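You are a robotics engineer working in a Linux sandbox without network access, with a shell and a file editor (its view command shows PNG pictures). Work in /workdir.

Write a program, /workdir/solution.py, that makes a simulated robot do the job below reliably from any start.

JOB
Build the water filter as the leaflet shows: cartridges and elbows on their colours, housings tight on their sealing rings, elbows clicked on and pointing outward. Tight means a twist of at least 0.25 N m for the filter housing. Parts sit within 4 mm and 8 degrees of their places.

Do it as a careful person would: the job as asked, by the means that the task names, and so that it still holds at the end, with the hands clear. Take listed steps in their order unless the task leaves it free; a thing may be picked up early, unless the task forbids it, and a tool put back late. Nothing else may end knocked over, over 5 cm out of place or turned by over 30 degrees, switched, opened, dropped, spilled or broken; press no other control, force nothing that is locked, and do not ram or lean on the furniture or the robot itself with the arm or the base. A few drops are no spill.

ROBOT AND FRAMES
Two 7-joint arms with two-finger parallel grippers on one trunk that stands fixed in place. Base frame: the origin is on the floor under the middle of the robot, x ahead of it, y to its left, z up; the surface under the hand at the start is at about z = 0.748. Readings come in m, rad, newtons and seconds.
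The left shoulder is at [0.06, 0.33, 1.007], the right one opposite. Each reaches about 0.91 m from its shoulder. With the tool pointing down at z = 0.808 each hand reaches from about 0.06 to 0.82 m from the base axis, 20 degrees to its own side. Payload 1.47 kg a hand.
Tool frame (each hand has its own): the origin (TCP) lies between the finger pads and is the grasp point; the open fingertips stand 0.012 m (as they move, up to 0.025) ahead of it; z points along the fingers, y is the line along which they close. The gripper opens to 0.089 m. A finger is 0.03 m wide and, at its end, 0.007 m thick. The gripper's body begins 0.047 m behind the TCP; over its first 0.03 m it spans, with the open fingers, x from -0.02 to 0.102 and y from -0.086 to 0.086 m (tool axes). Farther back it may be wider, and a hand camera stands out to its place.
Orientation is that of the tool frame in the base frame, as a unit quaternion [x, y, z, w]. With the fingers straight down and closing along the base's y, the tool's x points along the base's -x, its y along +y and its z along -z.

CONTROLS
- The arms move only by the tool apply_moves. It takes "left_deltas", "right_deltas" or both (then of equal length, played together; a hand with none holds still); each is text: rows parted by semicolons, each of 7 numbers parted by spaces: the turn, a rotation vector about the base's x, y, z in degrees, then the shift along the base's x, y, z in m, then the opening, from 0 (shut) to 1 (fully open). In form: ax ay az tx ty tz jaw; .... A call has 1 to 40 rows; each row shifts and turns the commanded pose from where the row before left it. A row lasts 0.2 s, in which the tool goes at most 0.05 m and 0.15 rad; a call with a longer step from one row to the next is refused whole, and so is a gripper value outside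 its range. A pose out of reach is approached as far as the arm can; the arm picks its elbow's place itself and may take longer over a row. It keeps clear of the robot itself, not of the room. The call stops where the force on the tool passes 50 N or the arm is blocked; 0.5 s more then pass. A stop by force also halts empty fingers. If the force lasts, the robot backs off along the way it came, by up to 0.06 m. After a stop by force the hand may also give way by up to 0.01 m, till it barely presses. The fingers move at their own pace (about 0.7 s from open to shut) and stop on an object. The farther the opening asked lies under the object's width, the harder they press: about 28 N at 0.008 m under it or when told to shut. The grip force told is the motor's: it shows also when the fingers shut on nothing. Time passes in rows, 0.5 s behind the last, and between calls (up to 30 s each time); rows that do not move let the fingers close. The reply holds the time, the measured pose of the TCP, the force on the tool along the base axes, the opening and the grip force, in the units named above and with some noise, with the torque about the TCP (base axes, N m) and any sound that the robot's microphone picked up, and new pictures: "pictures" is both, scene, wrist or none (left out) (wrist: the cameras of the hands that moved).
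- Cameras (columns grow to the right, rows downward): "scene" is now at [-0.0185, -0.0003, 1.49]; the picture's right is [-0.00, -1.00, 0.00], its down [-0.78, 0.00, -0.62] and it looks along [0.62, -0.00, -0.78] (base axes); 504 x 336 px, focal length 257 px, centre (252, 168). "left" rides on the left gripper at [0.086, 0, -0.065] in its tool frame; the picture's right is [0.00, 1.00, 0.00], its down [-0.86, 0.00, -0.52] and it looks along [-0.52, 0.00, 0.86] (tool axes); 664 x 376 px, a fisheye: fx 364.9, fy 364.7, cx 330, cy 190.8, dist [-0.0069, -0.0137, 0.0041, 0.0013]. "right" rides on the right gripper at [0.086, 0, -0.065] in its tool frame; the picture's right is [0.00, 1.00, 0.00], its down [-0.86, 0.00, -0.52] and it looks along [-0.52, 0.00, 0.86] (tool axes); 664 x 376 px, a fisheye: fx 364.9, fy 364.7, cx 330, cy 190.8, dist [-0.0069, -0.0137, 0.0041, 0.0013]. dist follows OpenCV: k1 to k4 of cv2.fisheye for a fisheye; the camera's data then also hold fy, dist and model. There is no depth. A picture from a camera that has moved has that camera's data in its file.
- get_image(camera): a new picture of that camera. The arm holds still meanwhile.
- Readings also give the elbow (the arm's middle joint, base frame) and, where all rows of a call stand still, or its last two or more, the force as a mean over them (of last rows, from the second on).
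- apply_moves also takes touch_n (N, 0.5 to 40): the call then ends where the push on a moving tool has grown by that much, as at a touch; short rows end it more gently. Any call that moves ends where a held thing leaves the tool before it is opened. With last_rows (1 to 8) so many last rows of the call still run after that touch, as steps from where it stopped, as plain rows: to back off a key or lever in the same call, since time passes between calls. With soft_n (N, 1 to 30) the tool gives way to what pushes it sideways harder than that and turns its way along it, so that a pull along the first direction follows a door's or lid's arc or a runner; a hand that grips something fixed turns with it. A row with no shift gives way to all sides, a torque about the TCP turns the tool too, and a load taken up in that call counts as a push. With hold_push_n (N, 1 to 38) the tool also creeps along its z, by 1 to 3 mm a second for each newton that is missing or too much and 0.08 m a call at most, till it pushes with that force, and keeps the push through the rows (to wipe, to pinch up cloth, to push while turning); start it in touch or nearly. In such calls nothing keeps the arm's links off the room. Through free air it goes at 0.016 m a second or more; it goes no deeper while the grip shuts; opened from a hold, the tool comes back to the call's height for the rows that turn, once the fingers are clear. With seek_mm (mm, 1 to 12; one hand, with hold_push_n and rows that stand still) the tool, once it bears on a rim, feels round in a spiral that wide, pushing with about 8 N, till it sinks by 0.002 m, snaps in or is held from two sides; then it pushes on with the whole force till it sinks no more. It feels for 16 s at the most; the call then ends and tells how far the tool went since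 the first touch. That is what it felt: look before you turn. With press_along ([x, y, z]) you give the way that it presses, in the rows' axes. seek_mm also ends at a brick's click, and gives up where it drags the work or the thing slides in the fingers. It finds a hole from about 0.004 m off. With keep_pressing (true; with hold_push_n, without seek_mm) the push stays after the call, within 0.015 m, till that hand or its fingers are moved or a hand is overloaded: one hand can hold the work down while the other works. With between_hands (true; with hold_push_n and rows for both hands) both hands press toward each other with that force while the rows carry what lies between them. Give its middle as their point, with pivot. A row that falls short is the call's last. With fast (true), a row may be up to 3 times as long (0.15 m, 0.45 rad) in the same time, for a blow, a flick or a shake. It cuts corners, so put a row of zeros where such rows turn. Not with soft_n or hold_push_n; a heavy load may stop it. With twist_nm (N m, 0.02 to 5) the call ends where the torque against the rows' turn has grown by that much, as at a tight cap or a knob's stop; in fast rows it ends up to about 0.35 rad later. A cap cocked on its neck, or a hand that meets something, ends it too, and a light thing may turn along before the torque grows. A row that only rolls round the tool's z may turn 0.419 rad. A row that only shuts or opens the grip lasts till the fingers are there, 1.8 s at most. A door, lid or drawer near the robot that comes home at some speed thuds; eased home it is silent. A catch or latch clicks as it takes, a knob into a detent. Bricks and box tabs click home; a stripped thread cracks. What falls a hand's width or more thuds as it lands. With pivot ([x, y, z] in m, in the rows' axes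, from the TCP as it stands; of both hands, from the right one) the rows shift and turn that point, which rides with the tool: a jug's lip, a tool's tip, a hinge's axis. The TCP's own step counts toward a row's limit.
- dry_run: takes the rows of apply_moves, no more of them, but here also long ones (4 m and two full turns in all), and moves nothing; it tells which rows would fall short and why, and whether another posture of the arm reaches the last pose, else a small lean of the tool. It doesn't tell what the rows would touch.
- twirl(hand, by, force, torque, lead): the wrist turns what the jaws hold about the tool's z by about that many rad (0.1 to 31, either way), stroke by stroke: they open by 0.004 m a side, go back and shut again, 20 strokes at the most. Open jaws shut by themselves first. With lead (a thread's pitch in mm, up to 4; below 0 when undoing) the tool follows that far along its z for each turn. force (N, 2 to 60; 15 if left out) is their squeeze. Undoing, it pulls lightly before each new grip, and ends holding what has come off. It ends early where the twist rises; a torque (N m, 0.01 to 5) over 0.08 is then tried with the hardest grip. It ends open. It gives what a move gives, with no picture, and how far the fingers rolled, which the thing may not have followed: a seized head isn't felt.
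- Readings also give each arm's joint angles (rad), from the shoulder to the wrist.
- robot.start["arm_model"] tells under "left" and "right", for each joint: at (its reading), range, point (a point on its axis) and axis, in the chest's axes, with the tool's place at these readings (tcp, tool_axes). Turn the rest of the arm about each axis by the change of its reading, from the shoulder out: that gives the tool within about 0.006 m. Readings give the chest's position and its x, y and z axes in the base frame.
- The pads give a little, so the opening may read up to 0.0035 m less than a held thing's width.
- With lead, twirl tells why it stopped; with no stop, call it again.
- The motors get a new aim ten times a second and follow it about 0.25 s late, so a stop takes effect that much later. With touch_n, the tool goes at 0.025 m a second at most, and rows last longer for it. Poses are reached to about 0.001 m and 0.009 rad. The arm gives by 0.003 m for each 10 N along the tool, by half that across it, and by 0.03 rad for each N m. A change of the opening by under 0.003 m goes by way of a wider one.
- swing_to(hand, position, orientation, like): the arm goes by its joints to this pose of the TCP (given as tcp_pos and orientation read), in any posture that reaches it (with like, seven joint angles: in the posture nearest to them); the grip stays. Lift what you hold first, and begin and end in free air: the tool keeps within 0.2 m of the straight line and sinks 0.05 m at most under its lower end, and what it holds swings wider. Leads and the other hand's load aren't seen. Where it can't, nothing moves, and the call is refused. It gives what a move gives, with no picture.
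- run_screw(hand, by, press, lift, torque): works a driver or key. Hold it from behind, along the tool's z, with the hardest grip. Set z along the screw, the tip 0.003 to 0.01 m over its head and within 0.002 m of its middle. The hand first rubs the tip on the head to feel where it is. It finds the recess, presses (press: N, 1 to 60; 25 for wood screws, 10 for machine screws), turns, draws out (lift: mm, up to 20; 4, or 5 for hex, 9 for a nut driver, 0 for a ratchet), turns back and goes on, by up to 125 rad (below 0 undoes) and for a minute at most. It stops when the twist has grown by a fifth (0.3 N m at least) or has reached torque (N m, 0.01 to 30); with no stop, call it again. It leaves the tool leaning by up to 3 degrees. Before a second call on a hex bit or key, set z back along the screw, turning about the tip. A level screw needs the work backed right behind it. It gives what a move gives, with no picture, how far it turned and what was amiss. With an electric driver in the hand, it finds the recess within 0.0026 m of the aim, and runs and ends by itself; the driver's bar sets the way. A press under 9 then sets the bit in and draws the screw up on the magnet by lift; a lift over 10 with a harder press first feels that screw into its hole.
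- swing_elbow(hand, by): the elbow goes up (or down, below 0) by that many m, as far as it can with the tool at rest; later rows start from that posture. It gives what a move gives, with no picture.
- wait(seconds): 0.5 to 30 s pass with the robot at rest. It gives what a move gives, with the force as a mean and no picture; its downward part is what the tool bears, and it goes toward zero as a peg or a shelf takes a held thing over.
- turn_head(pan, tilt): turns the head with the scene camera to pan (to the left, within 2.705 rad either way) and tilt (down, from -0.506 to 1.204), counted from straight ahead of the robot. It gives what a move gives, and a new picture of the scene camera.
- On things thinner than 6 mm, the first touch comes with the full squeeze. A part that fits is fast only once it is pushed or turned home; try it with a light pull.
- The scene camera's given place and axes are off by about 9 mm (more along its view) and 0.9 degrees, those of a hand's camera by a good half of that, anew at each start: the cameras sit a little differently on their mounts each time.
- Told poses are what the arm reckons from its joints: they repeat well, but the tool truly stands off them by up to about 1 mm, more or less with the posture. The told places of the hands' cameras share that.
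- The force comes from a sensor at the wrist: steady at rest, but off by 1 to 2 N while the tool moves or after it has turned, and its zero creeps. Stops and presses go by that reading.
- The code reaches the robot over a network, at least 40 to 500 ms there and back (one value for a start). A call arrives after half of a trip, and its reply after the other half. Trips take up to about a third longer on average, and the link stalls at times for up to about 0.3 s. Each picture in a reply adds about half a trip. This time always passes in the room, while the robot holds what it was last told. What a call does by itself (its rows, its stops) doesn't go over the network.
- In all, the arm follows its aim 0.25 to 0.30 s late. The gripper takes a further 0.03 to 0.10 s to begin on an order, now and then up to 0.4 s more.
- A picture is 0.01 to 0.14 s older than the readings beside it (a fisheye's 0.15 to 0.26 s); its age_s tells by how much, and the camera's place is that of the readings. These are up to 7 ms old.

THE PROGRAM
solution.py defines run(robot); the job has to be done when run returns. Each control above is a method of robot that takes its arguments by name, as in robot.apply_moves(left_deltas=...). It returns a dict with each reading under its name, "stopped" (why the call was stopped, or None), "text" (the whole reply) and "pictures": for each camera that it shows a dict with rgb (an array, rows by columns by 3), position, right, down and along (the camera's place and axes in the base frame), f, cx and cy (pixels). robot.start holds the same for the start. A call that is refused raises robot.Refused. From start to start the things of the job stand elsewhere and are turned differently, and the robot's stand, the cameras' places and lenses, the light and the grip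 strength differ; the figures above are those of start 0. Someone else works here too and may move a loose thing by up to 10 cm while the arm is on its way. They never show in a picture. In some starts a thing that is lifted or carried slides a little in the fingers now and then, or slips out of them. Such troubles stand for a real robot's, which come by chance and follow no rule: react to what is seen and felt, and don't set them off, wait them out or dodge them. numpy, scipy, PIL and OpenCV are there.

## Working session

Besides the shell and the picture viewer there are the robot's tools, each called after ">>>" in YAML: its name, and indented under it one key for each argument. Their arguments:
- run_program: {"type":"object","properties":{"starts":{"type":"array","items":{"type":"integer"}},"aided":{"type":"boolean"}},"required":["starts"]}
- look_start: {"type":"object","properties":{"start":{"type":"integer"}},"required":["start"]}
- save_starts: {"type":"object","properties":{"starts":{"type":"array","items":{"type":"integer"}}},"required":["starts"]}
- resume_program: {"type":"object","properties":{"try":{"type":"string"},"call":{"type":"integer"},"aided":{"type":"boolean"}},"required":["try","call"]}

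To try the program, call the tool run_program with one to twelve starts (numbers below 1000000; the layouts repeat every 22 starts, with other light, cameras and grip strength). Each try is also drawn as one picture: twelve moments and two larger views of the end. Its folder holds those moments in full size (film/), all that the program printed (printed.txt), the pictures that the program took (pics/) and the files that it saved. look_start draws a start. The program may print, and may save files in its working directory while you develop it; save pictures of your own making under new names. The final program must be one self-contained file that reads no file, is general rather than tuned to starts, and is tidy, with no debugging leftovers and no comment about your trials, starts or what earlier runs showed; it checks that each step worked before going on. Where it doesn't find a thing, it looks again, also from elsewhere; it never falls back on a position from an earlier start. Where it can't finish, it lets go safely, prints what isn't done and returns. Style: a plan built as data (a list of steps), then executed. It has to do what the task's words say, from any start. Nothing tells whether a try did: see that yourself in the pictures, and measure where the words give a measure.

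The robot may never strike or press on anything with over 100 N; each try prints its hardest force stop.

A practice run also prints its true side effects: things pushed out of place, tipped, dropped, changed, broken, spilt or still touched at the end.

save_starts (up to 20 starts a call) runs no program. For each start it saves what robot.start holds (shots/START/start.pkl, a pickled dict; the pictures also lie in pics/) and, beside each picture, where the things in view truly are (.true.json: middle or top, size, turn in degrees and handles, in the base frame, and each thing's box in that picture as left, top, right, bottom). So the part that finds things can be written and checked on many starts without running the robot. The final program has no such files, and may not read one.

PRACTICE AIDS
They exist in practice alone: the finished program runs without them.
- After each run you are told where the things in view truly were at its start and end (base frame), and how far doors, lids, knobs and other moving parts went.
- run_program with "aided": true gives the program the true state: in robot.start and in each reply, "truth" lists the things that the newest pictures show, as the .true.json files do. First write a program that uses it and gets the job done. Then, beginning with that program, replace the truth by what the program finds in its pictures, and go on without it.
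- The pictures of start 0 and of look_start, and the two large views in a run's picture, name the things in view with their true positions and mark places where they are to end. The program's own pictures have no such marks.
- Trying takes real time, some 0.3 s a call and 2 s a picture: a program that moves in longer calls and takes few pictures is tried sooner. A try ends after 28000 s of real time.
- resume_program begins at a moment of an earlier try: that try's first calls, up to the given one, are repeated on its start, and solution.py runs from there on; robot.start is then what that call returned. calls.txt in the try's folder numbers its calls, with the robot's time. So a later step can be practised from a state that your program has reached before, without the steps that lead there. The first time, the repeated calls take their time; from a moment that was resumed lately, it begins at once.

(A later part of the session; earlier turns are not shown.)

```bash
cd /workdir; cat src/30_vision.py src/40_search.py
```

```text
# ---------------------------------------------------------------------------
# Pictures, and fitting the outline of a shape to them
# ---------------------------------------------------------------------------

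# Bounds on log(red / blue), on log(green / the other two) and on log(brightness / white).
COLOURS = {"white": ((-0.1, 0.22), (-0.06, 0.065), (-1.25, 9)),
           "pale": ((-0.33, 0.22), (-0.06, 0.06), (-1.4, 9)),
           "grey": ((-0.25, 0.22), (-0.12, 0.065), (-9, 9)),
           "blue": ((-9, -0.5), (-9, 9), (-9, 9)),
           "bluish": ((-9, -0.3), (-9, 9), (-9, 9)),
           "red": ((0.45, 9), (-9, -0.18), (-9, 9)),
           "green": ((-0.35, 0.1), (0.06, 9), (-1.4, 9)),
           "wood": ((0.25, 0.9), (-0.08, 0.15), (-9, 9))}
COLOUR_BLUR = (0.12, 0.04, 0.5)
SLANTS = 8


@dataclass
class Camera:
    """What is learnt about a hand's camera: how it sits on its mount and how it shows white."""
    mount: np.ndarray = field(default_factory=pose)
    white: np.ndarray = field(default_factory=lambda: np.full(3, 170.0))


class View:
    """A picture of a hand's fisheye camera."""

    def __init__(self, picture, tool, width, camera):
        left, _, right = np.linalg.svd(
            np.column_stack([picture["right"], picture["down"], picture["along"]]))
        self.told = pose(left @ right, picture["position"])
        self.focal = np.array([picture["f"], picture["fy"]])
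        self.centre = np.array([picture["cx"], picture["cy"]])
        self.lens = np.r_[picture["dist"][::-1], 1]
        self.image = cv2.GaussianBlur(np.asarray(picture["rgb"], np.float32), (0, 0), 0.8)
        self.tool, self.width = tool, width
        self.set_camera(camera)

    def set_camera(self, camera):
        self.frame, self.white = self.told @ camera.mount, camera.white
        self.eye = self.frame[:3, 3]
        self.open = np.zeros(self.image.shape[:2], np.float32)
        self.open[4:-4, 4:-4] = 1
        for solid in finger_solids(self.width):
            corners = np.array(list(itertools.product((-1, 1), repeat=3))) * (solid.half + 0.0008)
            pixels = self.project(carry(self.tool @ solid.frame, corners))
            cv2.fillConvexPoly(self.open, cv2.convexHull(pixels.round().astype(np.int32)), 0)

    def pixels(self, points):
        """Where points, given in the camera's frame, show in the picture."""
        across = np.maximum(np.hypot(points[..., 0], points[..., 1]), 1e-9)
        angle = np.arctan2(across, points[..., 2])
        scale = angle * np.polyval(self.lens, angle ** 2) / across
        return points[..., :2] * scale[..., None] * self.focal + self.centre

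    def project(self, points):
        return self.pixels(carry(inverse(self.frame), points))

    def shows(self, points, hiders=()):
        shown = sample(self.open, self.project(points)) > 0.9
        return shown & ~hidden(points, self.eye, hiders)

    def likeness(self, colour, pixels):
        """From 0 to 1, how well the picture has that colour at the pixels."""
        if colour == "dark line":
            grey = np.log(self.image.mean(2) + 4)
            dip = cv2.morphologyEx(grey, cv2.MORPH_BLACKHAT, np.ones((21, 21)))
            return np.clip(sample(dip, pixels) / 0.3 - 0.7, 0, 1)
        red, green, blue = np.moveaxis(np.log(sample(self.image, pixels) / self.white + 0.02), -1, 0)
        traits = (red - blue, green - (red + blue) / 2, (red + green + blue) / 3)
        return np.prod([np.clip(np.minimum(trait - low, high - trait) / blur + 0.5, 0, 1)
                        for trait, (low, high), blur in zip(traits, COLOURS[colour], COLOUR_BLUR)],
                       axis=0)

    def edges_near(self):
        """For each slant of an edge, a map from 0 to 1 of whether one lies near a pixel."""
        right, down = (cv2.Sobel(self.image, -1, dx, 1 - dx, scale=1 / 8) for dx in (1, 0))
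        slopes = [length(right * np.cos(angle) + down * np.sin(angle)).astype(np.float32)
                  for angle in np.arange(SLANTS) * np.pi / SLANTS]
        scale = np.sqrt(self.image.mean(2) + 20)
        maps = [np.clip((slope - slopes[k - SLANTS // 2]) / scale / 0.4 - 0.25, 0, 1) * self.open
                for k, slope in enumerate(slopes)]
        return np.array([cv2.GaussianBlur(cv2.dilate(m, np.ones((4, 4))), (0, 0), 1.5) for m in maps])


def sample(image, pixels):
    rows = pixels.astype(np.float32).reshape(-1, pixels.shape[-2], 2)
    values = cv2.remap(image, rows, None, cv2.INTER_LINEAR, borderMode=cv2.BORDER_REPLICATE)
    return values.reshape(pixels.shape[:-1] + image.shape[2:])


RAY_STEPS = np.r_[0.001, np.arange(0.002, 0.03, 0.002), np.arange(0.03, 0.15, 0.008)]


def hidden(points, eye, solids):
    """Which of the points have a solid between them and the eye."""
    result = np.zeros(len(points), bool)
    toward = unit(eye - points)
    for solid in solids:
        offset = solid.frame[:3, 3] - points
        near = ~result & (length(np.cross(offset, toward)) < solid.size)
        if near.any():
            steps = np.minimum(RAY_STEPS, length(eye - points[near])[:, None])
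            rays = points[near, None] + toward[near, None] * steps[..., None]
            result[near] = (solid.distance(rays) < -0.0004).any(1)
    return result


@dataclass
class Sight:
    """A shape as one view should show it; place(x) is its pose in the camera's frame."""
    view: View
    shape: object
    place: object
    hiders: tuple = ()
    masked: bool = True

    def outline(self, x):
        """The visible edge points in the shape's frame, with their pixels and normals."""
        frame = self.place(x)
        eye = inverse(frame)[:3, 3]
        places, directions, girths = np.hsplit(self.shape.edges, [3, 6])
        toward = eye - places
        toward -= directions * (toward * directions).sum(1, keepdims=True)
        sine = np.minimum(np.abs(girths) / (length(toward)[:, None] + 1e-9), 1)
        points = (places + girths * np.sqrt(1 - sine ** 2) * np.cross(directions, unit(toward))
                  + np.abs(girths) * sine * unit(toward))
        pixels = self.view.pixels(carry(frame, points))
        keep = (sine[:, 0] < 0.9) & (pixels > 4).all(1)
        keep &= (pixels < np.array(self.view.open.shape[::-1]) - 5).all(1)
        if self.masked:
            keep &= sample(self.view.open, pixels) > 0.9
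        keep[keep] = ~hidden(points[keep], eye, self.shape.solids)
        keep[keep] = ~hidden(carry(self.view.frame @ frame, points[keep]), self.view.eye,
                             self.hiders)
        points, pixels = points[keep], pixels[keep]
        along = unit(self.view.pixels(carry(frame, points + 1e-4 * directions[keep])) - pixels)
        self.kept = keep  # DEV
        return points, pixels, along[:, ::-1] * (1, -1)

    def match(self, x, reach):
        """Look for an edge of the picture within reach pixels of each outline point."""
        self.points, self.pixels, self.normals = self.outline(x)
        self.offsets = self.weights = np.zeros(len(self.points))
        if len(self.points) == 0:
            return
        steps = np.arange(-reach - 1.5, reach + 1.6, 0.5)
        centres = self.pixels[:, None] + self.normals[:, None] * steps[:, None]
        aside = 1.5 * self.normals[:, None, ::-1] * (1, -1)
        left, middle, right = (sample(self.view.image, centres + k * aside) for k in (-1, 0, 1))
        profile = (left + middle + right) / 3
        across = length(profile[:, 2:] - profile[:, :-2])
        along = length(right - left)[:, 1:-1] / 3
        strength = np.maximum(across - along, 0) / np.sqrt(profile[:, 1:-1].mean(2) + 20)
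        peaks = (across[:, 1:-1] >= across[:, 2:]) & (across[:, 1:-1] > across[:, :-2])
        merit = peaks * np.sqrt(strength[:, 1:-1]) * np.exp(-(steps[2:-2] / reach) ** 2)
        rows, best = np.arange(len(merit)), merit.argmax(1)
        before, top, after = (across[rows, best + k] for k in range(3))
        fraction = (before - after) / np.minimum(before - 2 * top + after, -1e-6) / 2
        self.offsets = steps[best + 2] + 0.5 * np.clip(fraction, -1, 1)
        self.weights = np.clip(strength[rows, best + 1] / 0.4 - 0.25, 0, 1) * peaks[rows, best]

    def misses(self, x):
        moved = self.view.pixels(carry(self.place(x), self.points)) - self.pixels
        return (moved * self.normals).sum(1) - self.offsets


def align(sights, spread, reaches=(8, 5, 3, 2), start=None):
    """Find the x, expected within spread of zero, that lays the outlines on the pictures.

    Returns x and the share of the outline that has an edge of the picture under it."""
    spread = np.array(spread, float)
    x = np.zeros(len(spread)) if start is None else np.array(start, float)

    def misses(at):
        return np.concatenate([sight.misses(at) for sight in sights])

    for reach in reaches:
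        for sight in sights:
            sight.match(x, reach)
        weights = np.concatenate([sight.weights for sight in sights])
        if len(weights) < 8:
            return x, 0.0
        miss = misses(x)
        slopes = np.column_stack([(misses(x + 1e-3 * step) - miss) / 1e-3
                                  for step in np.diag(spread)])
        change = np.zeros(len(x))
        for tolerance in reach * np.array([1, 0.6, 0.4, 0.3, 0.25]):
            left = miss + slopes @ change
            trust = weights / (1 + (left / tolerance) ** 2)
            change = -np.linalg.solve((slopes.T * trust) @ slopes + np.eye(len(x)),
                                      slopes.T @ (trust * miss) + x / spread)
        x = x + change * spread
    return x, float(np.mean(weights * np.exp(-(misses(x) / 1.3) ** 2)))


# ---------------------------------------------------------------------------
# Finding things in the pictures
# ---------------------------------------------------------------------------

CELL = 0.004


def grid(xs, ys, step=CELL):
    x, y = np.meshgrid(np.arange(xs[0], xs[1] + 1e-9, step), np.arange(ys[0], ys[1] + 1e-9, step),
                       indexing="ij")
    return np.stack([x, y, 0 * x], axis=-1)


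def colour_share(colour, views, points, hiders=()):
    """How well the views that show the points agree that they have the colour."""
    total, count = 0, 1e-6
    for view in views:
        pixels = view.project(points)
        shown = view.shows(points, hiders) if hiders else sample(view.open, pixels) > 0.9
        total, count = total + shown * view.likeness(colour, pixels), count + shown
    return total / count


def unexplained(colour, views, points, known):
    """Like colour_share, but a view has no say where a known solid may give it that colour."""
    total, count = 0, 0.2
    for view in views:
        pixels = view.project(points)
        shown = sample(view.open, pixels) > 0.9
        likeness = shown * view.likeness(colour, pixels)
        for solid in known:
            asked = shown & (likeness > 0.1)
            shown[asked] = ~solid.in_line(view.eye, points[asked])
        total, count = total + shown * likeness, count + shown
    return total / count


def shade_of(views, points, hiders):
    """The logarithm of how bright the points look, compared with white."""
    near = nearest_views(views, points[-1], hiders) or views
    return np.log(np.quantile([sample(view.image, view.project(points)) / view.white
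                               for view in near], 0.7))


def patch(colour, views, points):
    """The corners of the rectangle round the largest patch of a colour on a level grid."""
    labels, _ = ndimage.label(ndimage.binary_opening(colour_share(colour, views, points) > 0.5,
                                                     iterations=2))
    if not labels.any():
        return None
    largest = points[labels == np.bincount(labels[labels > 0]).argmax()]
    corners = cv2.boxPoints(cv2.minAreaRect(largest[:, :2].astype(np.float32)))
    return np.column_stack([corners, largest[:4, 2]])


def slab(corners, thickness):
    """The solid under a level rectangle; its x lies along the longer side."""
    short, long = sorted(np.diff(corners[:3], axis=0), key=length)
    frame = shift(corners.mean(0) - Z * thickness / 2) @ turn(Z * heading(long))
    return Solid(frame, np.array([length(long), length(short), thickness]) / 2)


def blobs(strength, core, count):
    """The cells of a map where a thing with these core points, turned any way, may be."""
    radii = length(core[:, :2] - core[:, :2].mean(0)) / CELL
    size = int(radii.max()) + 3
    distances = np.hypot(*np.mgrid[-size:size + 1, -size:size + 1])
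    bands = [np.exp(-(distances - radius) ** 2 / 2) for radius in radii]
    response = cv2.filter2D(strength, -1, np.mean([band / band.sum() for band in bands], axis=0),
                            borderType=cv2.BORDER_CONSTANT)
    response -= 0.9 * cv2.GaussianBlur(response, (0, 0), size + 5)
    peaks = (response == ndimage.maximum_filter(response, size + 3)) & (response > 0.04)
    return [tuple(cell) for cell in np.argwhere(peaks)[np.argsort(-response[peaks])[:count]]]


def best_shift(kind, colour, frame, views, shifts, hiders):
    """The rating and pose of the shift that has the right colour and the most edges near."""
    share = colour_share(colour, views, carry(frame, kind.core) + shifts[:, None]).mean(1)
    likely = share >= 0.7 * share.max()
    shape, shifts = kind.shape, shifts[likely]
    total, count = np.zeros(len(shifts)), 15
    for view in views:
        seen = inverse(view.frame) @ frame
        points, _, normals = Sight(view, shape, lambda _: seen, hiders).outline(None)
        every = len(shape.edges) // 70 + 1
        slants = np.round(heading(normals[::every].T) / np.pi * SLANTS).astype(int) % SLANTS
        pixels = view.project(carry(frame, points[::every]) + shifts[:, None]).round().astype(int)
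        pixels = np.clip(pixels, 0, np.array(view.open.shape[::-1]) - 1)
        total += view.edges_near[slants, pixels[..., 1], pixels[..., 0]].sum(1)
        count += len(slants)
    total *= np.sqrt(share[likely])
    return total.max() / count, shift(shifts[total.argmax()]) @ frame


def refine(shape, frame, views, spread, hiders=(), reaches=(6, 4, 3, 2), axes=None):
    """Fit a pose to the views; spread is its doubt along and about the axes, or the room's."""
    middle = pose(axes, carry(frame, shape.edges[:, :3].mean(0)))

    def placed(x):
        return middle @ nudge(x) @ inverse(middle) @ frame

    x, score = align([Sight(view, shape, lambda x, view=view: inverse(view.frame) @ placed(x), hiders)
                      for view in views], spread, reaches)
    return score, placed(x)


RESTING = (0.01, 0.01, 0.001, 0.015, 0.015, 0.3)


def rate(kind, colour, frame, views, hiders, spread=RESTING, **options):
    """Refine a pose, and rate it from 0 to 1 by outline and colour."""
    score, frame = refine(kind.shape, frame, views, spread, hiders, **options)
    share = colour_share(colour, views, carry(frame, kind.core), hiders)
    return score * min(1, 0.2 + np.quantile(share, 0.5) * 1.2), frame


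def search(kind, colour, views, floor, hiders=(), count=6):
    """Rated poses, best first, of a thing resting somewhere on a grid of floor points."""
    reach = 0.01 + 0.3 * length(kind.shape.edges[:, :3] - kind.core.mean(0)).max()
    shifts = grid((-reach, reach), (-reach, reach)).reshape(-1, 3)
    guesses = []
    for rest, angles in kind.rests:
        core = carry(rest, kind.core)
        centre = core.mean(0)
        points = floor + Z * np.quantile(core[:, 2], 0.75)
        strength = unexplained(colour, views, points, hiders) ** 2 * (floor[..., 2] > 0)
        for cell in blobs(strength, core, count):
            near = nearest_views(views, points[cell], hiders)
            frames = [shift(floor[cell]) @ turn(Z * angle) @ shift(centre * (-1, -1, 0)) @ rest
                      for angle in angles]
            tried = [best_shift(kind, colour, frame, near[:2], shifts, hiders)
                     for frame in frames if near]
            guesses += [(*guess, near) for guess in best_first(tried)[:2]]
    return best_first(rate(kind, colour, frame, near, hiders)
                      for _, frame, near in best_first(guesses)[:2 * count])


def nearest_views(views, point, hiders, count=3):
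    showing = [view for view in views if view.shows(point[None], hiders)[0]]
    return sorted(showing, key=lambda view: length(view.eye - point))[:count]


def best_first(rated):
    return sorted(rated, key=lambda item: -item[0])
```

```bash
cd /workdir; cat src/50_arm.py src/60_scene.py
```

```text
# ---------------------------------------------------------------------------
# One arm: its moves, its reach and the room it takes
# ---------------------------------------------------------------------------

FULL_OPENING = 0.0887
DOWN = pose(np.diag([1.0, -1, -1]))     # fingers down, camera on the side away from the robot
CAMERA = pose([[-0.00061, -0.85592, -0.5171], [1, -0.0005, -0.00036], [0, -0.5171, 0.85592]],
              (0.08658, -0.00018, -0.06483))
ARM_LENGTH, WRIST_BACK, WRIST_ASIDE = 0.643, 0.247, 0.076


class Setback(Exception):
    """A step did not work out; the text says what was seen or felt."""


class Hand:
    def __init__(self, robot, side):
        self.robot, self.side = robot, side
        self.sign = 1 if side == "left" else -1
        self.shoulder = np.array(robot.start["chest position"]) + (0.06, 0.33 * self.sign, 0)
        self.parking = shift((0.3, 0.42 * self.sign, 1.05)) @ DOWN
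        self.camera = Camera()
        self.read(robot.start)
        self.opening = self.width

    def read(self, reply):
        def reading(name):
            return np.array(reply[f"{self.side}_{name}"])

        self.tool = pose(Rotation.from_quat(reading("orientation")).as_matrix(), reading("tcp_pos"))
        self.force, self.moment = reading("contact_force"), reading("moment")
        self.width = float(reading("width"))
        self.stopped, self.text = reply.get("stopped"), reply.get("text", "")
        self.reply = reply  # DEV

    def rows(self, poses):
        jaw = min(1, self.opening / FULL_OPENING)
        rows = [np.r_[turn_between(old, new) / DEG, new[:3, 3] - old[:3, 3], jaw]
                for old, new in zip(poses, poses[1:])]
        return {f"{self.side}_deltas": ";".join(" ".join(f"{value:.6f}" for value in row)
                                                for row in rows)}

    def play(self, poses, **options):
        """Go through the poses, one a row; returns why the move stopped early, if it did."""
        poses = [self.tool, *poses]
        for first in range(0, len(poses) - 1, 40):
            self.read(self.robot.apply_moves(**self.rows(poses[first:first + 41]), **options))
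            if self.stopped:
                break
        return self.stopped

    def lean_and_roll(self, tools):
        """The tool's lean as a rotation vector, the arm's heading and the roll counted from it."""
        axis = np.cross(-Z, tools[..., :3, 2])
        lean = unit(axis) * np.arctan2(length(axis), -tools[..., 2, 2])[..., None]
        outward = heading((tools[..., :3, 3] - 0.1 * tools[..., :3, 2] - self.shoulder).T)
        front = Rotation.from_rotvec(-lean).apply(tools[..., :3, 0].copy())
        return lean, outward, wrap(heading(front.T) - outward)

    def stretch(self, start, end, pace=1.0):
        """Poses from start to end that ease in and out and never wind the wrist past its back."""
        ends = np.array([np.r_[tool[:3, 3], lean, outward + roll] for tool in (start, end)
                         for lean, outward, roll in [self.lean_and_roll(tool)]])
        change = ends[1] - ends[0]
        count = int(max(length(change[:3]) / 0.045, length(change[3:]) / 0.12) / pace)
        steps = np.cumsum([0.5] + [1] * count + [0.5, 0.2])
        return [nudge(at[:6]) @ turn(Z * at[6]) @ DOWN
                for at in ends[0] + np.outer(steps / steps[-1], change)]

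    def path(self, stations, pace=1.0):
        return [step for start, end in zip(stations, stations[1:])
                if not np.allclose(start, end, atol=1e-5) for step in self.stretch(start, end, pace)]

    def go(self, *stations, pace=1.0):
        """Move through free air and come to rest."""
        if self.play(self.path([self.tool, *stations], pace) + [stations[-1]] * 2):
            raise Setback(f"the {self.side} hand stopped: {self.stopped}")

    def settle(self, goal, point=(0, 0, 0)):
        """Correct the pose until that point of the tool's frame stands where the goal has it."""
        for _ in range(3):
            if length(carry(self.tool, point) - carry(goal, point)) < 0.0006:
                break
            self.go(goal)

    def feel(self, goal, force, step=0.002):
        """Move in a straight line until the force grows by that much; returns whether it did."""
        offset = goal[:3, 3] - self.tool[:3, 3]
        shares = np.linspace(1, 0, int(length(offset) / step) + 2)[1:]
        return bool(self.play([shift(-share * offset) @ goal for share in shares] + [goal],
                              touch_n=force))

    def unwind(self):
        """Roll the wrist away from the end of its range, where its winding is in doubt."""
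        wrist = self.robot.start[f"{self.side}_joint angles"][6]
        self.play([turn_about(self.tool[:3, 3], -Z * self.sign * wrist * share) @ self.tool
                   for share in np.linspace(0, 0.15, 6)])

    def grip(self, opening):
        self.opening = max(0, opening)
        self.play([self.tool] * 2)

    def look(self):
        picture = self.robot.get_image(camera=self.side)["pictures"][self.side]
        dev_save(DEV["worker"])  # DEV
        return View(picture, self.tool, self.width, self.camera)

    def wrist(self, tools):
        """Where the forearm ends: behind the tool and beside its axis, toward the shoulder."""
        along = tools[..., :3, 2]
        behind = tools[..., :3, 3] - WRIST_BACK * along
        outward = unit((behind - self.shoulder) * (1, 1, 0))
        return behind - WRIST_ASIDE * unit(np.cross(along, np.cross(Z, outward)))

    def within_reach(self, tool):
        """The pose, drawn toward the shoulder as far as the length of the arm asks."""
        inward = 0.005 * unit((self.shoulder - tool[:3, 3]) * (1, 1, 0))
        while length(self.wrist(tool) - self.shoulder) > ARM_LENGTH:
            tool = shift(inward) @ tool
        return tool

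    def strain(self, tools):
        """0 for poses that the arm takes with ease, up to infinite for those beyond it."""
        wrist = self.wrist(tools)
        span = length(wrist - self.shoulder)
        lean, outward, roll = self.lean_and_roll(tools)
        inward = -(tools[..., 0, 2] * np.cos(outward) + tools[..., 1, 2] * np.sin(outward))
        loads = np.array([(span - 0.57) / (ARM_LENGTH - 0.57), (0.22 - span) / 0.08,
                          (0.2 - wrist[..., 0]) / 0.09, (np.abs(roll) - 60 * DEG) / (85 * DEG),
                          length(lean) / (66 * DEG), inward / 0.6])
        return np.where(loads.max(0) > 1, np.inf, (np.maximum(loads, 0) ** 2).sum(0) / 2)

    def clearance(self, tools, spheres, solids):
        """For each pose, how far the spheres that ride with the tool keep from the solids."""
        centres = np.einsum("nij,mj->nmi", tools[:, :3, :3], spheres[:, :3]) + tools[:, None, :3, 3]
        centres = np.concatenate([centres, self.wrist(tools)[:, None]], axis=1)
        radii, gaps = np.r_[spheres[:, 3], 0.06], np.full(centres.shape[:2], 0.05)
        for solid in solids:
            near = length(centres - solid.frame[:3, 3]) - radii - solid.size < gaps
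            gaps[near] = np.minimum(gaps[near], solid.distance(centres[near]) - radii[near.nonzero()[1]])
        return gaps.min(1)


def hand_spheres(opening, width=None):
    """Spheres (x, y, z, radius) that fill the hand while it shuts from an opening to a width."""
    width = opening if width is None else width
    pad, tip, across = opening / 2, fingertip(width), np.linspace(-0.014, 0.014, 7)
    blocks = [(across, [width / 2 + 0.002], [tip - 0.002], [0.002]),
              (across, [pad + 0.005], fingertip(opening) - np.array([0.002, 0.01]), [0.002]),
              ([-0.01, 0, 0.01], [pad + 0.006], [tip - 0.022, tip - 0.032], [0.006]),
              ([-0.008, 0.008], [pad + 0.011], [tip - 0.047], [0.011]),
              ([-0.008, 0.008], [pad + 0.026], [tip - 0.061], [0.014]),
              ([0], [0.012, pad / 2 + 0.033], [-0.068], [0.021]),
              ([0.055, 0.088], [0.012], [-0.062, -0.085], [0.016]),
              ([0.06], [0.005], [-0.12], [0.025]),
              ([0], [0.02], [-0.105, -0.135], [0.04]),
              ([0], [0.003], [-0.18, -0.22, -0.26], [0.045])]
    half = np.array([sphere for block in blocks for sphere in itertools.product(*block)])
    return np.vstack([half, half * (1, -1, 1, 1)])


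# ---------------------------------------------------------------------------
# What is known of the workplace
# ---------------------------------------------------------------------------

TABLE_HEIGHT = 0.748
BASE_TOP = TABLE_HEIGHT + BOARD_HEIGHT + BASE_HEIGHT
WORKPLACE = ((0.2, 1.05), (-0.7, 0.75))
FOUND = 0.45        # the least rating at which a thing counts as seen
LOOSELY = (0.01, 0.01, 0.006, 0.2, 0.2, 0.3)


@dataclass(eq=False)
class Part:
    name: str
    kind: Kind
    colour: str
    shade: float = 0.0          # log(brightness / white), to tell grey parts apart
    frame: np.ndarray = None    # where it was last seen
    known: bool = False         # whether it is still there
    seat: np.ndarray = None     # its pose on the base, once it is there

    @property
    def middle(self):
        return carry(self.frame, Z * self.kind.height / 2)


class Scene:
    def __init__(self, parts):
        self.parts = parts
        self.base = self.board = self.leaflet = self.table = None

    def move_base(self, frame):
        self.base = frame
        for part in self.parts:
            if part.seat is not None:
                part.frame = frame @ part.seat

    def hiders(self, without=None):
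        """The solids that block the view; without is a part, or the kind of the base."""
        things = [(kind, frame) for kind, frame in ((BASE, self.base), (LEAFLET, self.leaflet))
                  if frame is not None and kind is not without]
        things += [(part.kind, part.frame) for part in self.parts if part.known and part is not without]
        return [solid.moved(frame) for kind, frame in things for solid in kind.shape.solids]

    def ground(self):
        return [box((0.15, 2), (-2, 2), (0, TABLE_HEIGHT)), BOARD.solids[0].moved(self.board)]

    def obstacles(self, without=None):
        solids = self.hiders(without)
        solids += [rail.moved(self.board) for rail in BOARD.solids[1:] if self.board is not None]
        return solids + [tube(part.kind.radius, 0, part.kind.height).moved(part.frame)
                         for part in self.parts
                         if part.known and part.kind is HOUSING and part is not without]

    def floor(self, xs, ys):
        """A grid of the points on which things can rest, with z = 0 beyond the table."""
        points = grid(xs, ys)
        for solid in (self.table, BOARD.solids[0].moved(self.board),
                      BASE.shape.solids[0].moved(self.base)):
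            level = solid.frame[2, 3]
            points[solid.distance(points * (1, 1, 0) + Z * level) < 0, 2] = level + solid.half[2]
        return points

    def free_spots(self, part, count=3):
        """Level places with room round them, in front of the robot where both hands reach."""
        floor = self.floor((0.28, 0.62), (-0.34, 0.34))
        heights = floor[..., 2]
        level = ndimage.maximum_filter(heights, 31, mode="constant", cval=9) == heights
        points = floor[level & (ndimage.minimum_filter(heights, 31) == heights) & (heights > 0)]
        room = distance_to(self.obstacles(part), points + 0.01 * Z)
        merit = np.minimum(room, 0.14) - 0.2 * length(points[:, :2] - (0.4, 0))
        spots = []
        for index in np.argsort(-merit):
            if room[index] > 0.065 and all(length(points[index] - spot) > 0.1 for spot in spots):
                spots.append(points[index])
        return spots[:count]

    def find_base(self, views):
        floor = grid(*WORKPLACE) + Z * (TABLE_HEIGHT + BOARD_HEIGHT)
        rated = best_first(found for colour in ("blue", "bluish")
                           for found in search(BASE, colour, views, floor, count=5))
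        log("base", np.array([r[0] for r in rated]))  # DEV
        if not rated or rated[0][0] < FOUND:
            raise Setback("the filter base was not seen")
        self.move_base(rated[0][1])

    def find_fixtures(self, views):
        floor = grid(*WORKPLACE) + Z * TABLE_HEIGHT
        table, board = patch("wood", views, floor), patch("green", views, floor + Z * BOARD_HEIGHT)
        leaflets = search(LEAFLET, "white", views, floor, self.hiders(LEAFLET), 3)
        if table is None or board is None or not leaflets or leaflets[0][0] < FOUND:
            raise Setback("the table, the board or the leaflet was not seen")
        self.table, self.leaflet = slab(table, 0.04), leaflets[0][1]
        frame = slab(board, 0).frame
        _, self.board = refine(BOARD, frame @ turn(Z * np.pi * (frame[0, 1] < 0)), views,
                               (0.01, 0.01, 1e-5, 1e-5, 1e-5, 0.05), reaches=(12, 8, 4, 2))

    def review(self, views):
        """Give up the place of each loose part that the views should show there but do not."""
        for part in self.parts:
            if part.known and part.seat is None:
                hiders, core = self.hiders(part), carry(part.frame, part.kind.core)
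                showing = [view for view in nearest_views(views, part.middle, hiders)
                           if view.shows(core, hiders).all() and length(view.eye - part.middle) < 0.48]
                if showing:
                    score, _ = rate(part.kind, part.colour, part.frame, showing, hiders)
                    log("review", part.name, score)  # DEV
                    part.known = score > 0.7 * FOUND

    def find_parts(self, views, region=WORKPLACE):
        """Look in the views for every part whose place is not known, the large ones first."""
        lost = sorted((part for part in self.parts if not part.known),
                      key=lambda part: (-part.kind.height, part.colour))
        for (kind, colour), alike in itertools.groupby(lost, lambda part: (part.kind, part.colour)):
            alike, frames, taken = list(alike), [], self.hiders()
            for score, frame in search(kind, colour, views, self.floor(*region), self.hiders(),
                                       4 + 2 * len(alike)):
                free = np.median(distance_to(taken, carry(frame, kind.core))) > 0.001
                if score > FOUND and free and len(frames) < len(alike):
                    frames.append(frame)
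                    taken.append(tube(kind.radius + 0.005, -0.02, kind.height + 0.02).moved(frame))
                    log("found", colour, kind.name, score, frame[:3, 3], frame[:3, 2])  # DEV
            shades = [shade_of(views, carry(frame, kind.core), self.hiders()) for frame in frames]
            misfit = np.subtract.outer([part.shade for part in alike], shades) ** 2
            for which, where in zip(*linear_sum_assignment(misfit)):
                alike[which].frame, alike[which].known = frames[where], True


MOUNT_SPREAD = (0.004, 0.004, 0.007, 0.007, 0.007, 0.007)


def fit_fingers(camera, views):
    """Learn a camera's mount from the fingers, which alone stay sharp in the mean of its views."""
    mean = copy.copy(views[0])
    mean.image = np.mean([view.image for view in views], axis=0)
    fingers = Sight(mean, finger_outline(mean.width), lambda x: inverse(CAMERA @ nudge(x[:6])),
                    masked=False)
    starts = itertools.product((-0.006, 0, 0.006), (-0.006, 0, 0.006), (-0.009, 0, 0.009))
    mount, _ = max((align([fingers], MOUNT_SPREAD, (20, 14, 8, 4, 2), (*start, 0, 0, 0))
                    for start in starts), key=lambda fit: fit[1])
    camera.mount = nudge(mount)
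    for view in views:
        view.set_camera(camera)
    return fingers, mount


def calibrate(camera, views, base):
    """Refine a camera's mount and learn its white on the base, whose pose is returned."""
    fingers, mount = fit_fingers(camera, views)
    sights = [Sight(view, BASE.shape,
                    lambda x, view=view: inverse(view.told @ nudge(x[:6])) @ base @ nudge(x[6:]))
              for view in views]
    x, score = align([fingers, *sights], MOUNT_SPREAD + (0.01, 0.01, 0.0005, 1e-4, 1e-4, 0.05),
                     (12, 8, 6, 4, 3, 2), np.r_[mount, np.zeros(6)])
    log("calibrate", mount * 1000, x * 1000, score)  # DEV
    base, camera.mount = base @ nudge(x[6:]), nudge(x[:6])
    spots = carry(base, WHITE_SPOTS)
    whites = np.vstack([sample(view.image, view.project(spots))[view.shows(spots)] for view in views])
    if score < 0.6 or len(whites) == 0:
        raise Setback("the filter base did not fit the pictures")
    camera.white = np.median(whites, axis=0)
    for view in views:
        view.set_camera(camera)
    return base
```

```bash
cd /workdir; cat src/70_routes.py src/80_handling.py
```

```text
# ---------------------------------------------------------------------------
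# Choosing grasps, and routes on which a part is set down and taken anew
# ---------------------------------------------------------------------------

SLACK = 0.01        # how much wider than a part the fingers open
HOVER = 0.045       # how far above a grasp the hand stops to look
REGRASP_COST = 2.0


@dataclass(eq=False)
class Grasp:
    """A pinch across a part's axis, with the fingers tilted against that axis."""
    tool: np.ndarray    # the tool's pose in the part's frame
    width: float
    tilt: float
    fitting: bool       # whether the part can be fitted on the base when held like this
    cost: float


def pinch(width, tilt, on_part, on_pad, fitting, spin=0.0, cost=0.0):
    """The grasp that brings a point of the part to (x, distance from the tip) of the pads."""
    pad = np.array([on_pad[0], 0, fingertip(width) - on_pad[1]])
    tool = shift(on_part) @ turn(Z * spin) @ DOWN @ turn(Y * tilt) @ shift(-pad)
    return Grasp(tool, width, tilt, fitting, cost)


def pinches(width, heights, depth, steepest, spin=0.0, aside=0.0, cost=0.0):
    """Grasps of all tilts. The steep ones reach only depth past the axis, for a lying part."""
    grasps = []
    for tilt in turns(15, -135, 136):
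        cos, sin = np.cos(tilt), abs(np.sin(tilt))
        over = max(0, 0.016 * abs(cos) + 0.014 * sin - depth) * (abs(tilt) > 40 * DEG)
        grasps.append(pinch(width, tilt, (aside, 0, np.interp(cos, (-0.5, 0.5), heights)),
                            (over * np.sign(tilt) * cos, 0.014 - over * sin),
                            sin < np.sin(steepest), spin, cost))
    return grasps


def elbow_grasps():
    """An elbow is pinched by its cheeks, or between its back and the tip of its spout."""
    for side, (height, cost) in itertools.product((0, np.pi), ((0.024, 0), (0.029, 1))):
        yield from pinches(0.02, [height] * 2, 0.008, 31 * DEG, side, 0, cost)
        for spin in (80 * DEG, 100 * DEG):
            yield from pinches(0.028, [height] * 2, 0.008, 0, side + spin, 0.004, cost + 0.5)


GRASPS = {
    ELBOW: list(elbow_grasps()),
    RING: [pinch(0.059, tilt, Z * RING.height / 2, (0.015 * tilt, 0.0045), True)
           for tilt in turns(15, -15, 16)],
    CARTRIDGE: pinches(0.0345, (0.02, 0.06), 0.0155, 46 * DEG),
    HOUSING: pinches(0.059, (0.025, 0.081), 0.02, 31 * DEG),
}


def backed(tools, distance):
    """The poses moved upward by that distance, as nearly as the gap between the fingers lets."""
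    closing = tools[..., :3, 1]
    result = tools.copy()
    result[..., :3, 3] += distance * unit(Z - closing * closing[..., 2:])
    return result


def effort(hand, tools, width, rise, scene, part):
    """The cost of coming down from rise above each of the poses and gripping that width there."""
    stages = [backed(tools, distance) for distance in np.linspace(0, rise, 3 if rise else 1)]
    costs = np.max([hand.strain(stage) for stage in stages], axis=0)
    spheres = hand_spheres(width + SLACK, width)
    for solids, weight in ((scene.ground(), 0), (scene.obstacles(part), 3)):
        left = np.isfinite(costs)
        gaps = np.min([hand.clearance(stage[left], spheres, solids) for stage in stages], axis=0)
        costs[left] += np.where(gaps > 0.0003, weight * np.exp(-np.abs(gaps) / 0.006), np.inf)
    return costs


class Station:
    """A pose of a part, with the best tool pose and its cost for each hand and grasp."""

    def __init__(self, hands, scene, part, frame, rise=HOVER):
        self.frame = frame
        grasps = GRASPS[part.kind]
        spins = np.array([turn(Z * spin) for spin in turns(10 if part.kind.round else 360)])
        tools = frame @ spins @ np.array([grasp.tool for grasp in grasps])[:, None]
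        widths = np.array([grasp.width for grasp in grasps])
        costs = np.zeros((len(hands), *tools.shape[:2]))
        for (index, hand), width in itertools.product(enumerate(hands), set(widths)):
            alike = widths == width
            costs[index, alike] = effort(hand, tools[alike].reshape(-1, 4, 4), width, rise,
                                         scene, part).reshape(-1, len(spins))
        self.costs = costs.min(2) + [grasp.cost for grasp in grasps]
        self.tools = tools[np.arange(len(grasps)), costs.argmin(2)]


@dataclass
class Leg:
    """One carry of a part: the tool's poses where it is taken and where it is left."""
    hand: Hand
    grasp: Grasp
    start: np.ndarray
    end: np.ndarray
    last: bool


def stopovers(hands, scene, part):
    return [Station(hands, scene, part, shift(spot) @ turn(Z * angle) @ rest)
            for spot in scene.free_spots(part)
            for rest, angles in part.kind.rests
            for angle in (turns(60) if len(angles) > 1 else angles)]


def first_leg(hands, scene, part, goals, rise):
    """The first leg of the cheapest route to one of the goals; with none, to any free spot."""
    grasps = GRASPS[part.kind]
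    start = Station(hands, scene, part, part.frame)
    ends = [Station(hands, scene, part, goal, rise) for goal in goals]
    unfit = np.where([grasp.fitting for grasp in grasps], 0, np.inf)
    direct = onward = [end.costs + unfit for end in ends]
    if not goals or np.min(start.costs + direct) > 2 * REGRASP_COST:
        stops = stopovers(hands, scene, part)
        ends += stops
        onward = direct or [stop.costs for stop in stops]
        for _ in range(3 * bool(goals)):
            best = np.min(onward, axis=0)
            onward = direct + [stop.costs + REGRASP_COST + np.min(stop.costs + best) for stop in stops]
    totals = np.array([start.costs + costs for costs in onward])
    if not np.isfinite(totals).any():
        return None
    end, hand, grasp = np.unravel_index(totals.argmin(), totals.shape)
    log("leg", part.name, hands[hand].side, "tilt", round(grasps[grasp].tilt / DEG), "w", grasps[grasp].width, "cost", start.costs[hand, grasp], ends[end].costs[hand, grasp], totals.min(), "to", ends[end].frame[:3, 3], ends[end].frame[:3, 2], end < len(goals))  # DEV
    return Leg(hands[hand], grasps[grasp], start.tools[hand, grasp], ends[end].tools[hand, grasp],
               end < len(goals))


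# ---------------------------------------------------------------------------
# Looking round, taking parts, carrying them and setting them down
# ---------------------------------------------------------------------------

TRAVEL_HEIGHT = 0.875       # whatever travels stays above the tallest loose part
LOOKING_DOWN = turn(-Y * 31 * DEG) @ DOWN
SURVEYS = [{"left": [(0.48, 0.36), (0.72, 0.36), (0.72, 0.12), (0.48, 0.12)],
            "right": [(0.48, -0.32), (0.72, -0.32), (0.72, -0.08), (0.48, -0.08)]},
           {"left": [(0.38, 0.48), (0.6, 0.5), (0.8, 0.46), (0.79, 0.22), (0.6, 0.2), (0.38, 0.16)],
            "right": [(0.38, -0.44), (0.6, -0.46), (0.8, -0.42), (0.79, -0.14), (0.6, -0.04),
                      (0.38, -0.14)]}]
CLOSE = (12, 8, 5, 3, 2)    # how far, in pixels, edges are looked for in a close view
IN_HAND = (0.003, 0.0007, 0.003, 0.02, 0.1, 0.02)


def viewpoint(point, axes, distance):
    """The tool pose with those axes whose camera looks at the point from that distance."""
    return shift(point) @ axes @ shift(-carry(CAMERA, Z * distance))


class Handler:
    """Works with one hand at a time; the other waits at its parking place."""

    def __init__(self, robot, parts):
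        self.hands = [Hand(robot, side) for side in ("left", "right")]
        self.scene = Scene(parts)
        self.hand = self.hands[1]
        self.held = None        # the part in the hand
        self.in_hand = None     # its pose in the tool's frame

    def use(self, hand):
        if hand is not self.hand:
            self.travel(self.hand.parking)
            self.hand = hand

    def spheres(self):
        spheres = hand_spheres(max(self.hand.opening, self.hand.width))
        if self.held is None:
            return spheres
        kind = self.held.kind
        rims = np.vstack([circle(kind.radius, z, gap=1) for z in np.linspace(0, kind.height, 4)])
        return np.vstack([spheres, np.c_[carry(self.in_hand, rims[:, :3]), np.zeros(len(rims))]])

    def travel(self, goal):
        """Go up, across at the lowest height that is clear, and down to the goal."""
        hand, spheres, solids = self.hand, self.spheres(), self.scene.obstacles(self.held)

        def raised(tool, level):
            lowest = np.min(carry(tool, spheres[:, :3])[:, 2] - spheres[:, 3])
            return hand.within_reach(shift(Z * max(0, level - lowest)) @ tool)

        for level in np.arange(TRAVEL_HEIGHT, 1.06, 0.02):
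            stations = [raised(hand.tool, level), raised(goal, level)]
            across = np.array(stations + hand.path(stations, 0.5))
            if hand.clearance(across, spheres, solids).min() > 0.012:
                return hand.go(*stations, goal)
        raise Setback("no clear way was found for the hand")

    def look_from(self, tool):
        self.hand.opening = FULL_OPENING
        self.travel(self.hand.within_reach(tool))
        return self.hand.look()

    def look_down(self, places, height=0.42):
        return [self.look_from(viewpoint((x, y, TABLE_HEIGHT), LOOKING_DOWN, height))
                for x, y in places]

    def get_to_know(self):
        """Look over the table with both hands, learn their cameras and find everything."""
        scene, views = self.scene, []
        for hand in self.hands:
            hand.unwind()
        for hand in self.hands:
            self.use(hand)
            own = self.look_down(SURVEYS[0][hand.side])
            if scene.base is None:
                fit_fingers(hand.camera, own)
                scene.find_base(own)
            slanted = (turn(-Z * 20 * DEG * hand.sign) @ turn(-Y * 15 * DEG)
                       @ turn(-Z * 110 * DEG * hand.sign) @ DOWN)
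            own.append(self.look_from(viewpoint(scene.base[:3, 3] + Y * 0.05 * hand.sign, slanted, 0.27)))
            scene.move_base(calibrate(hand.camera, own, levelled(scene.base, BASE_TOP)))
            views += own
        scene.find_fixtures(views)
        scene.find_parts(views)
        self.find_lost()

    def find_lost(self):
        """Look for the parts whose place is not known: nearby first, then all over the table."""
        scene = self.scene
        for part in scene.parts:
            if not part.known and part.frame is not None:
                x, y = part.middle[:2]
                views = self.look_down([(x - 0.06, y + 0.07 * side) for side in (-1, 1)], 0.34)
                scene.review(views)
                scene.find_parts(views, ((x - 0.17, x + 0.17), (y - 0.2, y + 0.2)))
        views = []
        for survey in SURVEYS:
            for hand in sorted(self.hands, key=lambda hand: hand is not self.hand):
                if all(part.known for part in scene.parts):
                    return
                self.use(hand)
                views += self.look_down(survey[hand.side])
                scene.review(views)
                scene.find_parts(views)

    def confirm(self, part, view, spread=RESTING):
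        """Refine a part's pose in a close view; returns how far it was from where it was thought."""
        before = part.middle
        score, frame = rate(part.kind, part.colour, part.frame, [view], self.scene.hiders(part),
                            spread, reaches=CLOSE)
        log("confirm", part.name, score, 1000 * (frame[:3, 3] - part.frame[:3, 3]), turn_between(part.frame, frame) / DEG, truth_error(part, frame))  # DEV
        if score < FOUND:
            part.known = False
            raise Setback(f"the {part.name} was not seen where it was expected")
        part.frame = frame
        return length(part.middle - before)

    def take(self, part, leg):
        self.use(leg.hand)
        hand, part.frame = self.hand, leg.start @ inverse(leg.grasp.tool)
        hand.opening = leg.grasp.width + SLACK
        self.travel(backed(leg.start, HOVER))
        if self.confirm(part, hand.look()) > 0.006:
            raise Setback(f"the {part.name} stood elsewhere than thought")
        goal = part.frame @ leg.grasp.tool
        if hand.feel(goal, 5, 0.005) and length(hand.tool[:3, 3] - goal[:3, 3]) > 0.003:
            part.known = False
            raise Setback(f"the fingers met something on their way to the {part.name}")
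        hand.settle(goal)
        hand.grip(0)
        if abs(hand.width - leg.grasp.width) > 0.004:
            part.known = False
            raise Setback(f"the fingers shut to {hand.width:.3f} m on the {part.name}")
        self.held, self.in_hand = part, inverse(hand.tool) @ part.frame
        hand.go(backed(hand.tool, HOVER))

    def inspect(self):
        """Measure how the part sits in the hand; returns the view."""
        hand, part = self.hand, self.held
        view = hand.look()
        score, part.frame = rate(part.kind, part.colour, hand.tool @ self.in_hand, [view], (), IN_HAND,
                                 reaches=CLOSE, axes=hand.tool[:3, :3])
        change = inverse(hand.tool) @ part.frame @ inverse(self.in_hand)  # DEV
        log("inspect", part.name, score, 1000 * change[:3, 3], turn_between(pose(), change) / DEG, truth_error(part, part.frame))  # DEV
        if score < 0.2:
            raise Setback(f"the {part.name} was not made out between the fingers")
        self.in_hand = inverse(hand.tool) @ part.frame
        return view

    def tool_for(self, goal):
        """The tool pose that brings the held part to the goal; a round one keeps its spin."""
        frame = self.hand.tool @ self.in_hand
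        if self.held.kind.round:
            tip = unit(np.cross(frame[:3, 2], goal[:3, 2])) * angle_between(frame[:3, 2], goal[:3, 2])
            goal = pose((turn(tip) @ frame)[:3, :3], goal[:3, 3])
        return goal @ inverse(self.in_hand)

    def let_go(self):
        hand = self.hand
        self.held.frame, self.held = hand.tool @ self.in_hand, None
        hand.grip(hand.width + SLACK)
        hand.go(hand.within_reach(backed(hand.tool, HOVER)), pace=0.5)

    def set_down(self, goal):
        self.travel(backed(goal @ inverse(self.in_hand), 0.025))
        self.inspect()
        tool = self.tool_for(goal)
        self.hand.go(shift(Z * 0.008) @ tool)
        if not self.hand.feel(shift(-Z * 0.006) @ tool, 2.5, 0.0015):
            raise Setback(f"the {self.held.name} met no ground")
        self.let_go()

    def fetch(self, part, goals, rise):
        """Bring the part to rise above one of the goals, held so that it can be fitted."""
        for _ in range(6):
            leg = first_leg(self.hands, self.scene, part, goals, rise)
            if leg is None:
                self.make_room(part)
                continue
            self.take(part, leg)
            if leg.last:
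                return self.travel(backed(leg.end, rise))
            self.set_down(leg.end @ inverse(leg.grasp.tool))
        raise Setback(f"no way was found to bring the {part.name} to the base")

    def make_room(self, part):
        """Move the nearest loose neighbour of a part out of the way."""
        loose = [other for other in self.scene.parts
                 if other.known and other.seat is None and other is not part]
        for other in sorted(loose, key=lambda other: length(other.middle - part.middle))[:3]:
            leg = first_leg(self.hands, self.scene, other, [], 0)
            if leg is not None:
                self.take(other, leg)
                return self.set_down(leg.end @ inverse(leg.grasp.tool))
        raise Setback(f"the {part.name} cannot be gripped where it is")
```

```bash
cd /workdir; cat src/85_fitting.py dev/x1.py dev/build.py dev/rp.py dev/show.sh
```

```text
# ---------------------------------------------------------------------------
# Fitting the parts on the base
# ---------------------------------------------------------------------------

# Heights of a part's lower end above the top of the base: where it is home, where it first
# meets its seat, and where it is brought to.
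HEIGHTS = {ELBOW: (0.001, 0.016, 0.032), RING: (0.0, 0.0175, 0.036),
           CARTRIDGE: (0.001, 0.0236, 0.038), HOUSING: (0.004, 0.0175, 0.096)}
ON_BOARD = (0.004, 0.004, 0.001, 0.004, 0.004, 0.02)


class Fitter(Handler):
    def sight_base(self, view):
        scene = self.scene
        score, frame = refine(BASE.shape, scene.base, [view], ON_BOARD, scene.hiders(BASE), CLOSE)
        t = true_of("base", frame[:3, 3])  # DEV
        log("sight base", score, 1000 * (frame[:3, 3] - scene.base[:3, 3]), turn_between(scene.base, frame) / DEG, t and f"TRUE err {np.round(1000 * (frame[:3, 3] - t['centre'] - 0.006 * Z), 1)} {t['centre']} {t['yaw']}")  # DEV
        if score < FOUND:
            raise Setback("the filter base was not seen where it was expected")
        scene.move_base(levelled(frame, BASE_TOP))
        return frame

    def line_up(self, place, height):
        """Bring the held part to that height over a place on the base, as one picture shows both."""
        base = self.sight_base(self.inspect())
        goal = levelled(base @ place, (base @ place)[2, 3] + height)
        self.aim = self.tool_for(goal)
        log("line up", 1000 * (goal[:3, 3] - self.held.frame[:3, 3]))  # DEV
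        self.hand.go(self.aim, pace=0.3)
        self.hand.settle(self.aim, self.in_hand[:3, 3])
        return shift(-Z * height) @ self.aim

    def bring(self, part, place):
        home, entry, over = HEIGHTS[part.kind]
        goals = [self.scene.base @ place @ shift(Z * (home + 0.008))]
        if part.kind is CARTRIDGE:
            goals.append(goals[0] @ upside_down(part.kind.height))
        self.fetch(part, goals, over - home - 0.008)
        if (self.hand.tool @ self.in_hand)[2, 2] < 0:
            self.in_hand = self.in_hand @ upside_down(part.kind.height)

def parts(): return [Part('red elbow',ELBOW,'red'),Part('blue elbow',ELBOW,'blue'),Part('white cartridge',CARTRIDGE,'grey',-.2),Part('black cartridge',CARTRIDGE,'grey',-1.7),Part('blue cartridge',CARTRIDGE,'blue')]+[Part('ring',RING,'dark line') for _ in range(3)]+[Part('housing',HOUSING,'pale') for _ in range(3)]
def verify(w,part,place):
    view=w.hand.look(); b=w.sight_base(view)
    sc,f=rate(part.kind,part.colour,b@place@shift(Z*HEIGHTS[part.kind][0]),[view],w.scene.hiders(part),(.002,.002,.006,.1,.1,.2),reaches=CLOSE)
    d=inverse(b@place)@f; log('VERIFY',part.name,sc,1000*d[:3,3],turn_between(pose(),d)/DEG,truth_error(part,f))
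    part.seat=place@shift(Z*HEIGHTS[part.kind][0]); w.scene.move_base(w.scene.base)
def run(robot):
    w=DEV['worker']=Fitter(Spy(robot),parts()); P=w.scene.parts
    w.get_to_know()
    def h(zero): log('   height',1000*(w.hand.tool@w.in_hand-zero@w.in_hand)[:3,3],truth_error(w.held,w.hand.tool@w.in_hand))
    ring=min(P[5:8],key=lambda p:length(p.middle-(w.scene.base@NECKS['blue'])[:3,3]))
    hou=min(P[8:],key=lambda p:p.frame[2,2])
    for part,place in((P[0],SPIGOTS['red']),(P[1],SPIGOTS['blue']),(ring,NECKS['blue']),(P[4],NECKS['blue']),(hou,NECKS['blue'])):
      log('=====',part.name)
      try:
        home,entry,over=HEIGHTS[part.kind]
        w.bring(part,place); hand=w.hand
        if part.kind is HOUSING: w.line_up(place,.088)
        else: w.line_up(place,entry+.004)
        if part.kind is HOUSING: hand.feel(shift(-Z*.066)@w.aim,4,.005)
        zero=w.line_up(place,entry+.003); h(zero)
        if part.kind is ELBOW:
            hand.feel(shift(Z*-.002)@zero,4); h(zero)
            for f in(8,14,20):
                hand.play([hand.tool]*6,hold_push_n=f,press_along=[0,0,-1]); h(zero)
            log(hand.text)
            hand.feel(shift(Z*.005)@hand.tool,3,.001); h(zero)
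        elif part.kind is RING:
            low=np.min(carry(zero,hand_spheres(hand.width)[:,:3])[:,2])-.002-(zero@w.in_hand)[2,3]
            hand.feel(shift(Z*(.001-low))@zero,2.5); h(zero)
        elif part.kind is CARTRIDGE:
            hand.feel(shift(Z*-.003)@zero,3); h(zero)
        else:
            hand.feel(shift(Z*0)@zero,3); h(zero); w.inspect(); return
        w.let_go(); verify(w,part,place)
      except Setback as e:
        log('SETBACK',e); print(part.name,e); return
import glob,sys,re,pickle,base64
def text(): return ''.join(open(f).read() for f in sorted(glob.glob('/workdir/src/[0-9]*.py')))
def states(run):
    out=[]
    with open(f'/workdir/runs/{run}/states.pkl','rb') as f:
        while True:
            try: out.append(pickle.load(f))
            except EOFError: return out
GUARD='''
_run=run
def run(robot):
    import traceback
    try: _run(robot)
    except Exception as e: log(traceback.format_exc()); print("CRASH",repr(e)[:150])
'''
if __name__=='__main__':
    a=sys.argv[1:]; t=text()
    if a==['final']:
        t=''.join(l for l in t.splitlines(True) if not l.rstrip().endswith('# DEV')); t=re.sub(r'\n{4,}','\n\n\n',t)
    else:
        for f in a:
            if '@' in f:
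                run,c=f.split('@'); d=[d for d in states(run) if d['calls']==int(c)][-1]
                t+=f"\nRESUME=pickle.loads(base64.b64decode({base64.b64encode(pickle.dumps(d))!r}))\n"
            else: t+=open(f).read()
        t+=GUARD
    compile(t,'solution.py','exec'); open('/workdir/solution.py','w').write(t)
from S import *
import json,common,types,build,sys,glob,time
np.set_printoptions(suppress=True,linewidth=200,precision=1)
cv2.setNumThreads(1)
def parts(): return [Part('red elbow',ELBOW,'red'),Part('blue elbow',ELBOW,'blue'),Part('white cartridge',CARTRIDGE,'grey',-.2),Part('black cartridge',CARTRIDGE,'grey',-1.7),Part('blue cartridge',CARTRIDGE,'blue')]+[Part('ring',RING,'dark line') for _ in range(3)]+[Part('housing',HOUSING,'pale') for _ in range(3)]
_st=common.load(0); _c={}
def states(run):
    if run not in _c: _c[run]=build.states(run)
    return _c[run]
def at(run,call):
    """worker and view for the get_image that is call number `call`"""
    S=states(run); i=[i for i,d in enumerate(S) if d['calls']==call][-1]; d=S[i]
    w=Fitter(types.SimpleNamespace(start=_st),parts()); dev_restore(w,d); h=w.hand; h.tool,h.width=d['tool'],d['width']
    fs=[f for f in sorted(glob.glob(f'/workdir/runs/{run}/pics/*.png'),key=lambda f:int(f.split('/')[-1].split('_')[0])) if 'scene' not in f]; f=fs[i-len(S)][:-4]; assert h.side in f; pic=json.load(open(f+'.json')); pic['rgb']=cv2.imread(f+'.png')[...,::-1]
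    DEV['truth']=d['truth']+(S[i+1]['truth'] if w.held is None and i+1<len(S) and False else [])
    v=View(pic,h.tool,h.width,h.camera); h.look=lambda:v
    return w,v
def events(run,*words):
    L=open(f'/workdir/runs/{run}/log.txt').read().splitlines(); c=None; out=[]
    for l in L:
        if l.endswith('get_image'): c=int(l.split()[0][1:])
        elif all(x in l for x in words) and not l.startswith('  #'): out.append((run,c,l))
    return out
def overlay(v,shape,frame,hiders=(),label='',**k):
    im=draw(Sight(v,shape,lambda x:inverse(v.frame)@frame,hiders),None,**k); cv2.putText(im,label,(2,12),0,.45,(0,255,255),1); return im
def runs(n): return sorted(p.split('/')[-1] for p in glob.glob(f'/workdir/runs/{n:03d}_*'))
#!/bin/bash
# show.sh run from to  (call numbers)
awk -v a=$2 -v b=$3 '/^  #/{c=substr($1,2)+0} c>=a&&c<=b' /workdir/runs/$1/log.txt | grep -vE "get_image|^(left|right|chest|head|t:)" | sed -E "s/ +/ /g; s/, /,/g; s/\[ /[/g; s/ \]/]/g; s/'//g; s/ ez [0-9.]+//; s/stopped in row ([0-9]+) \([a-z]+ hand\): the force on the tool changed by as much as was asked/TOUCH \1/; s/,press_along: \[0,0,-1\]//; s/ M \[[^]]*,([-0-9.]+)\]/ Mz \1/; s/ t[0-9]+ / /" | sed -E '/^ #/!s/(\.[0-9]{3})[0-9]+/\1/g' | cut -c1-${4:-200}
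```

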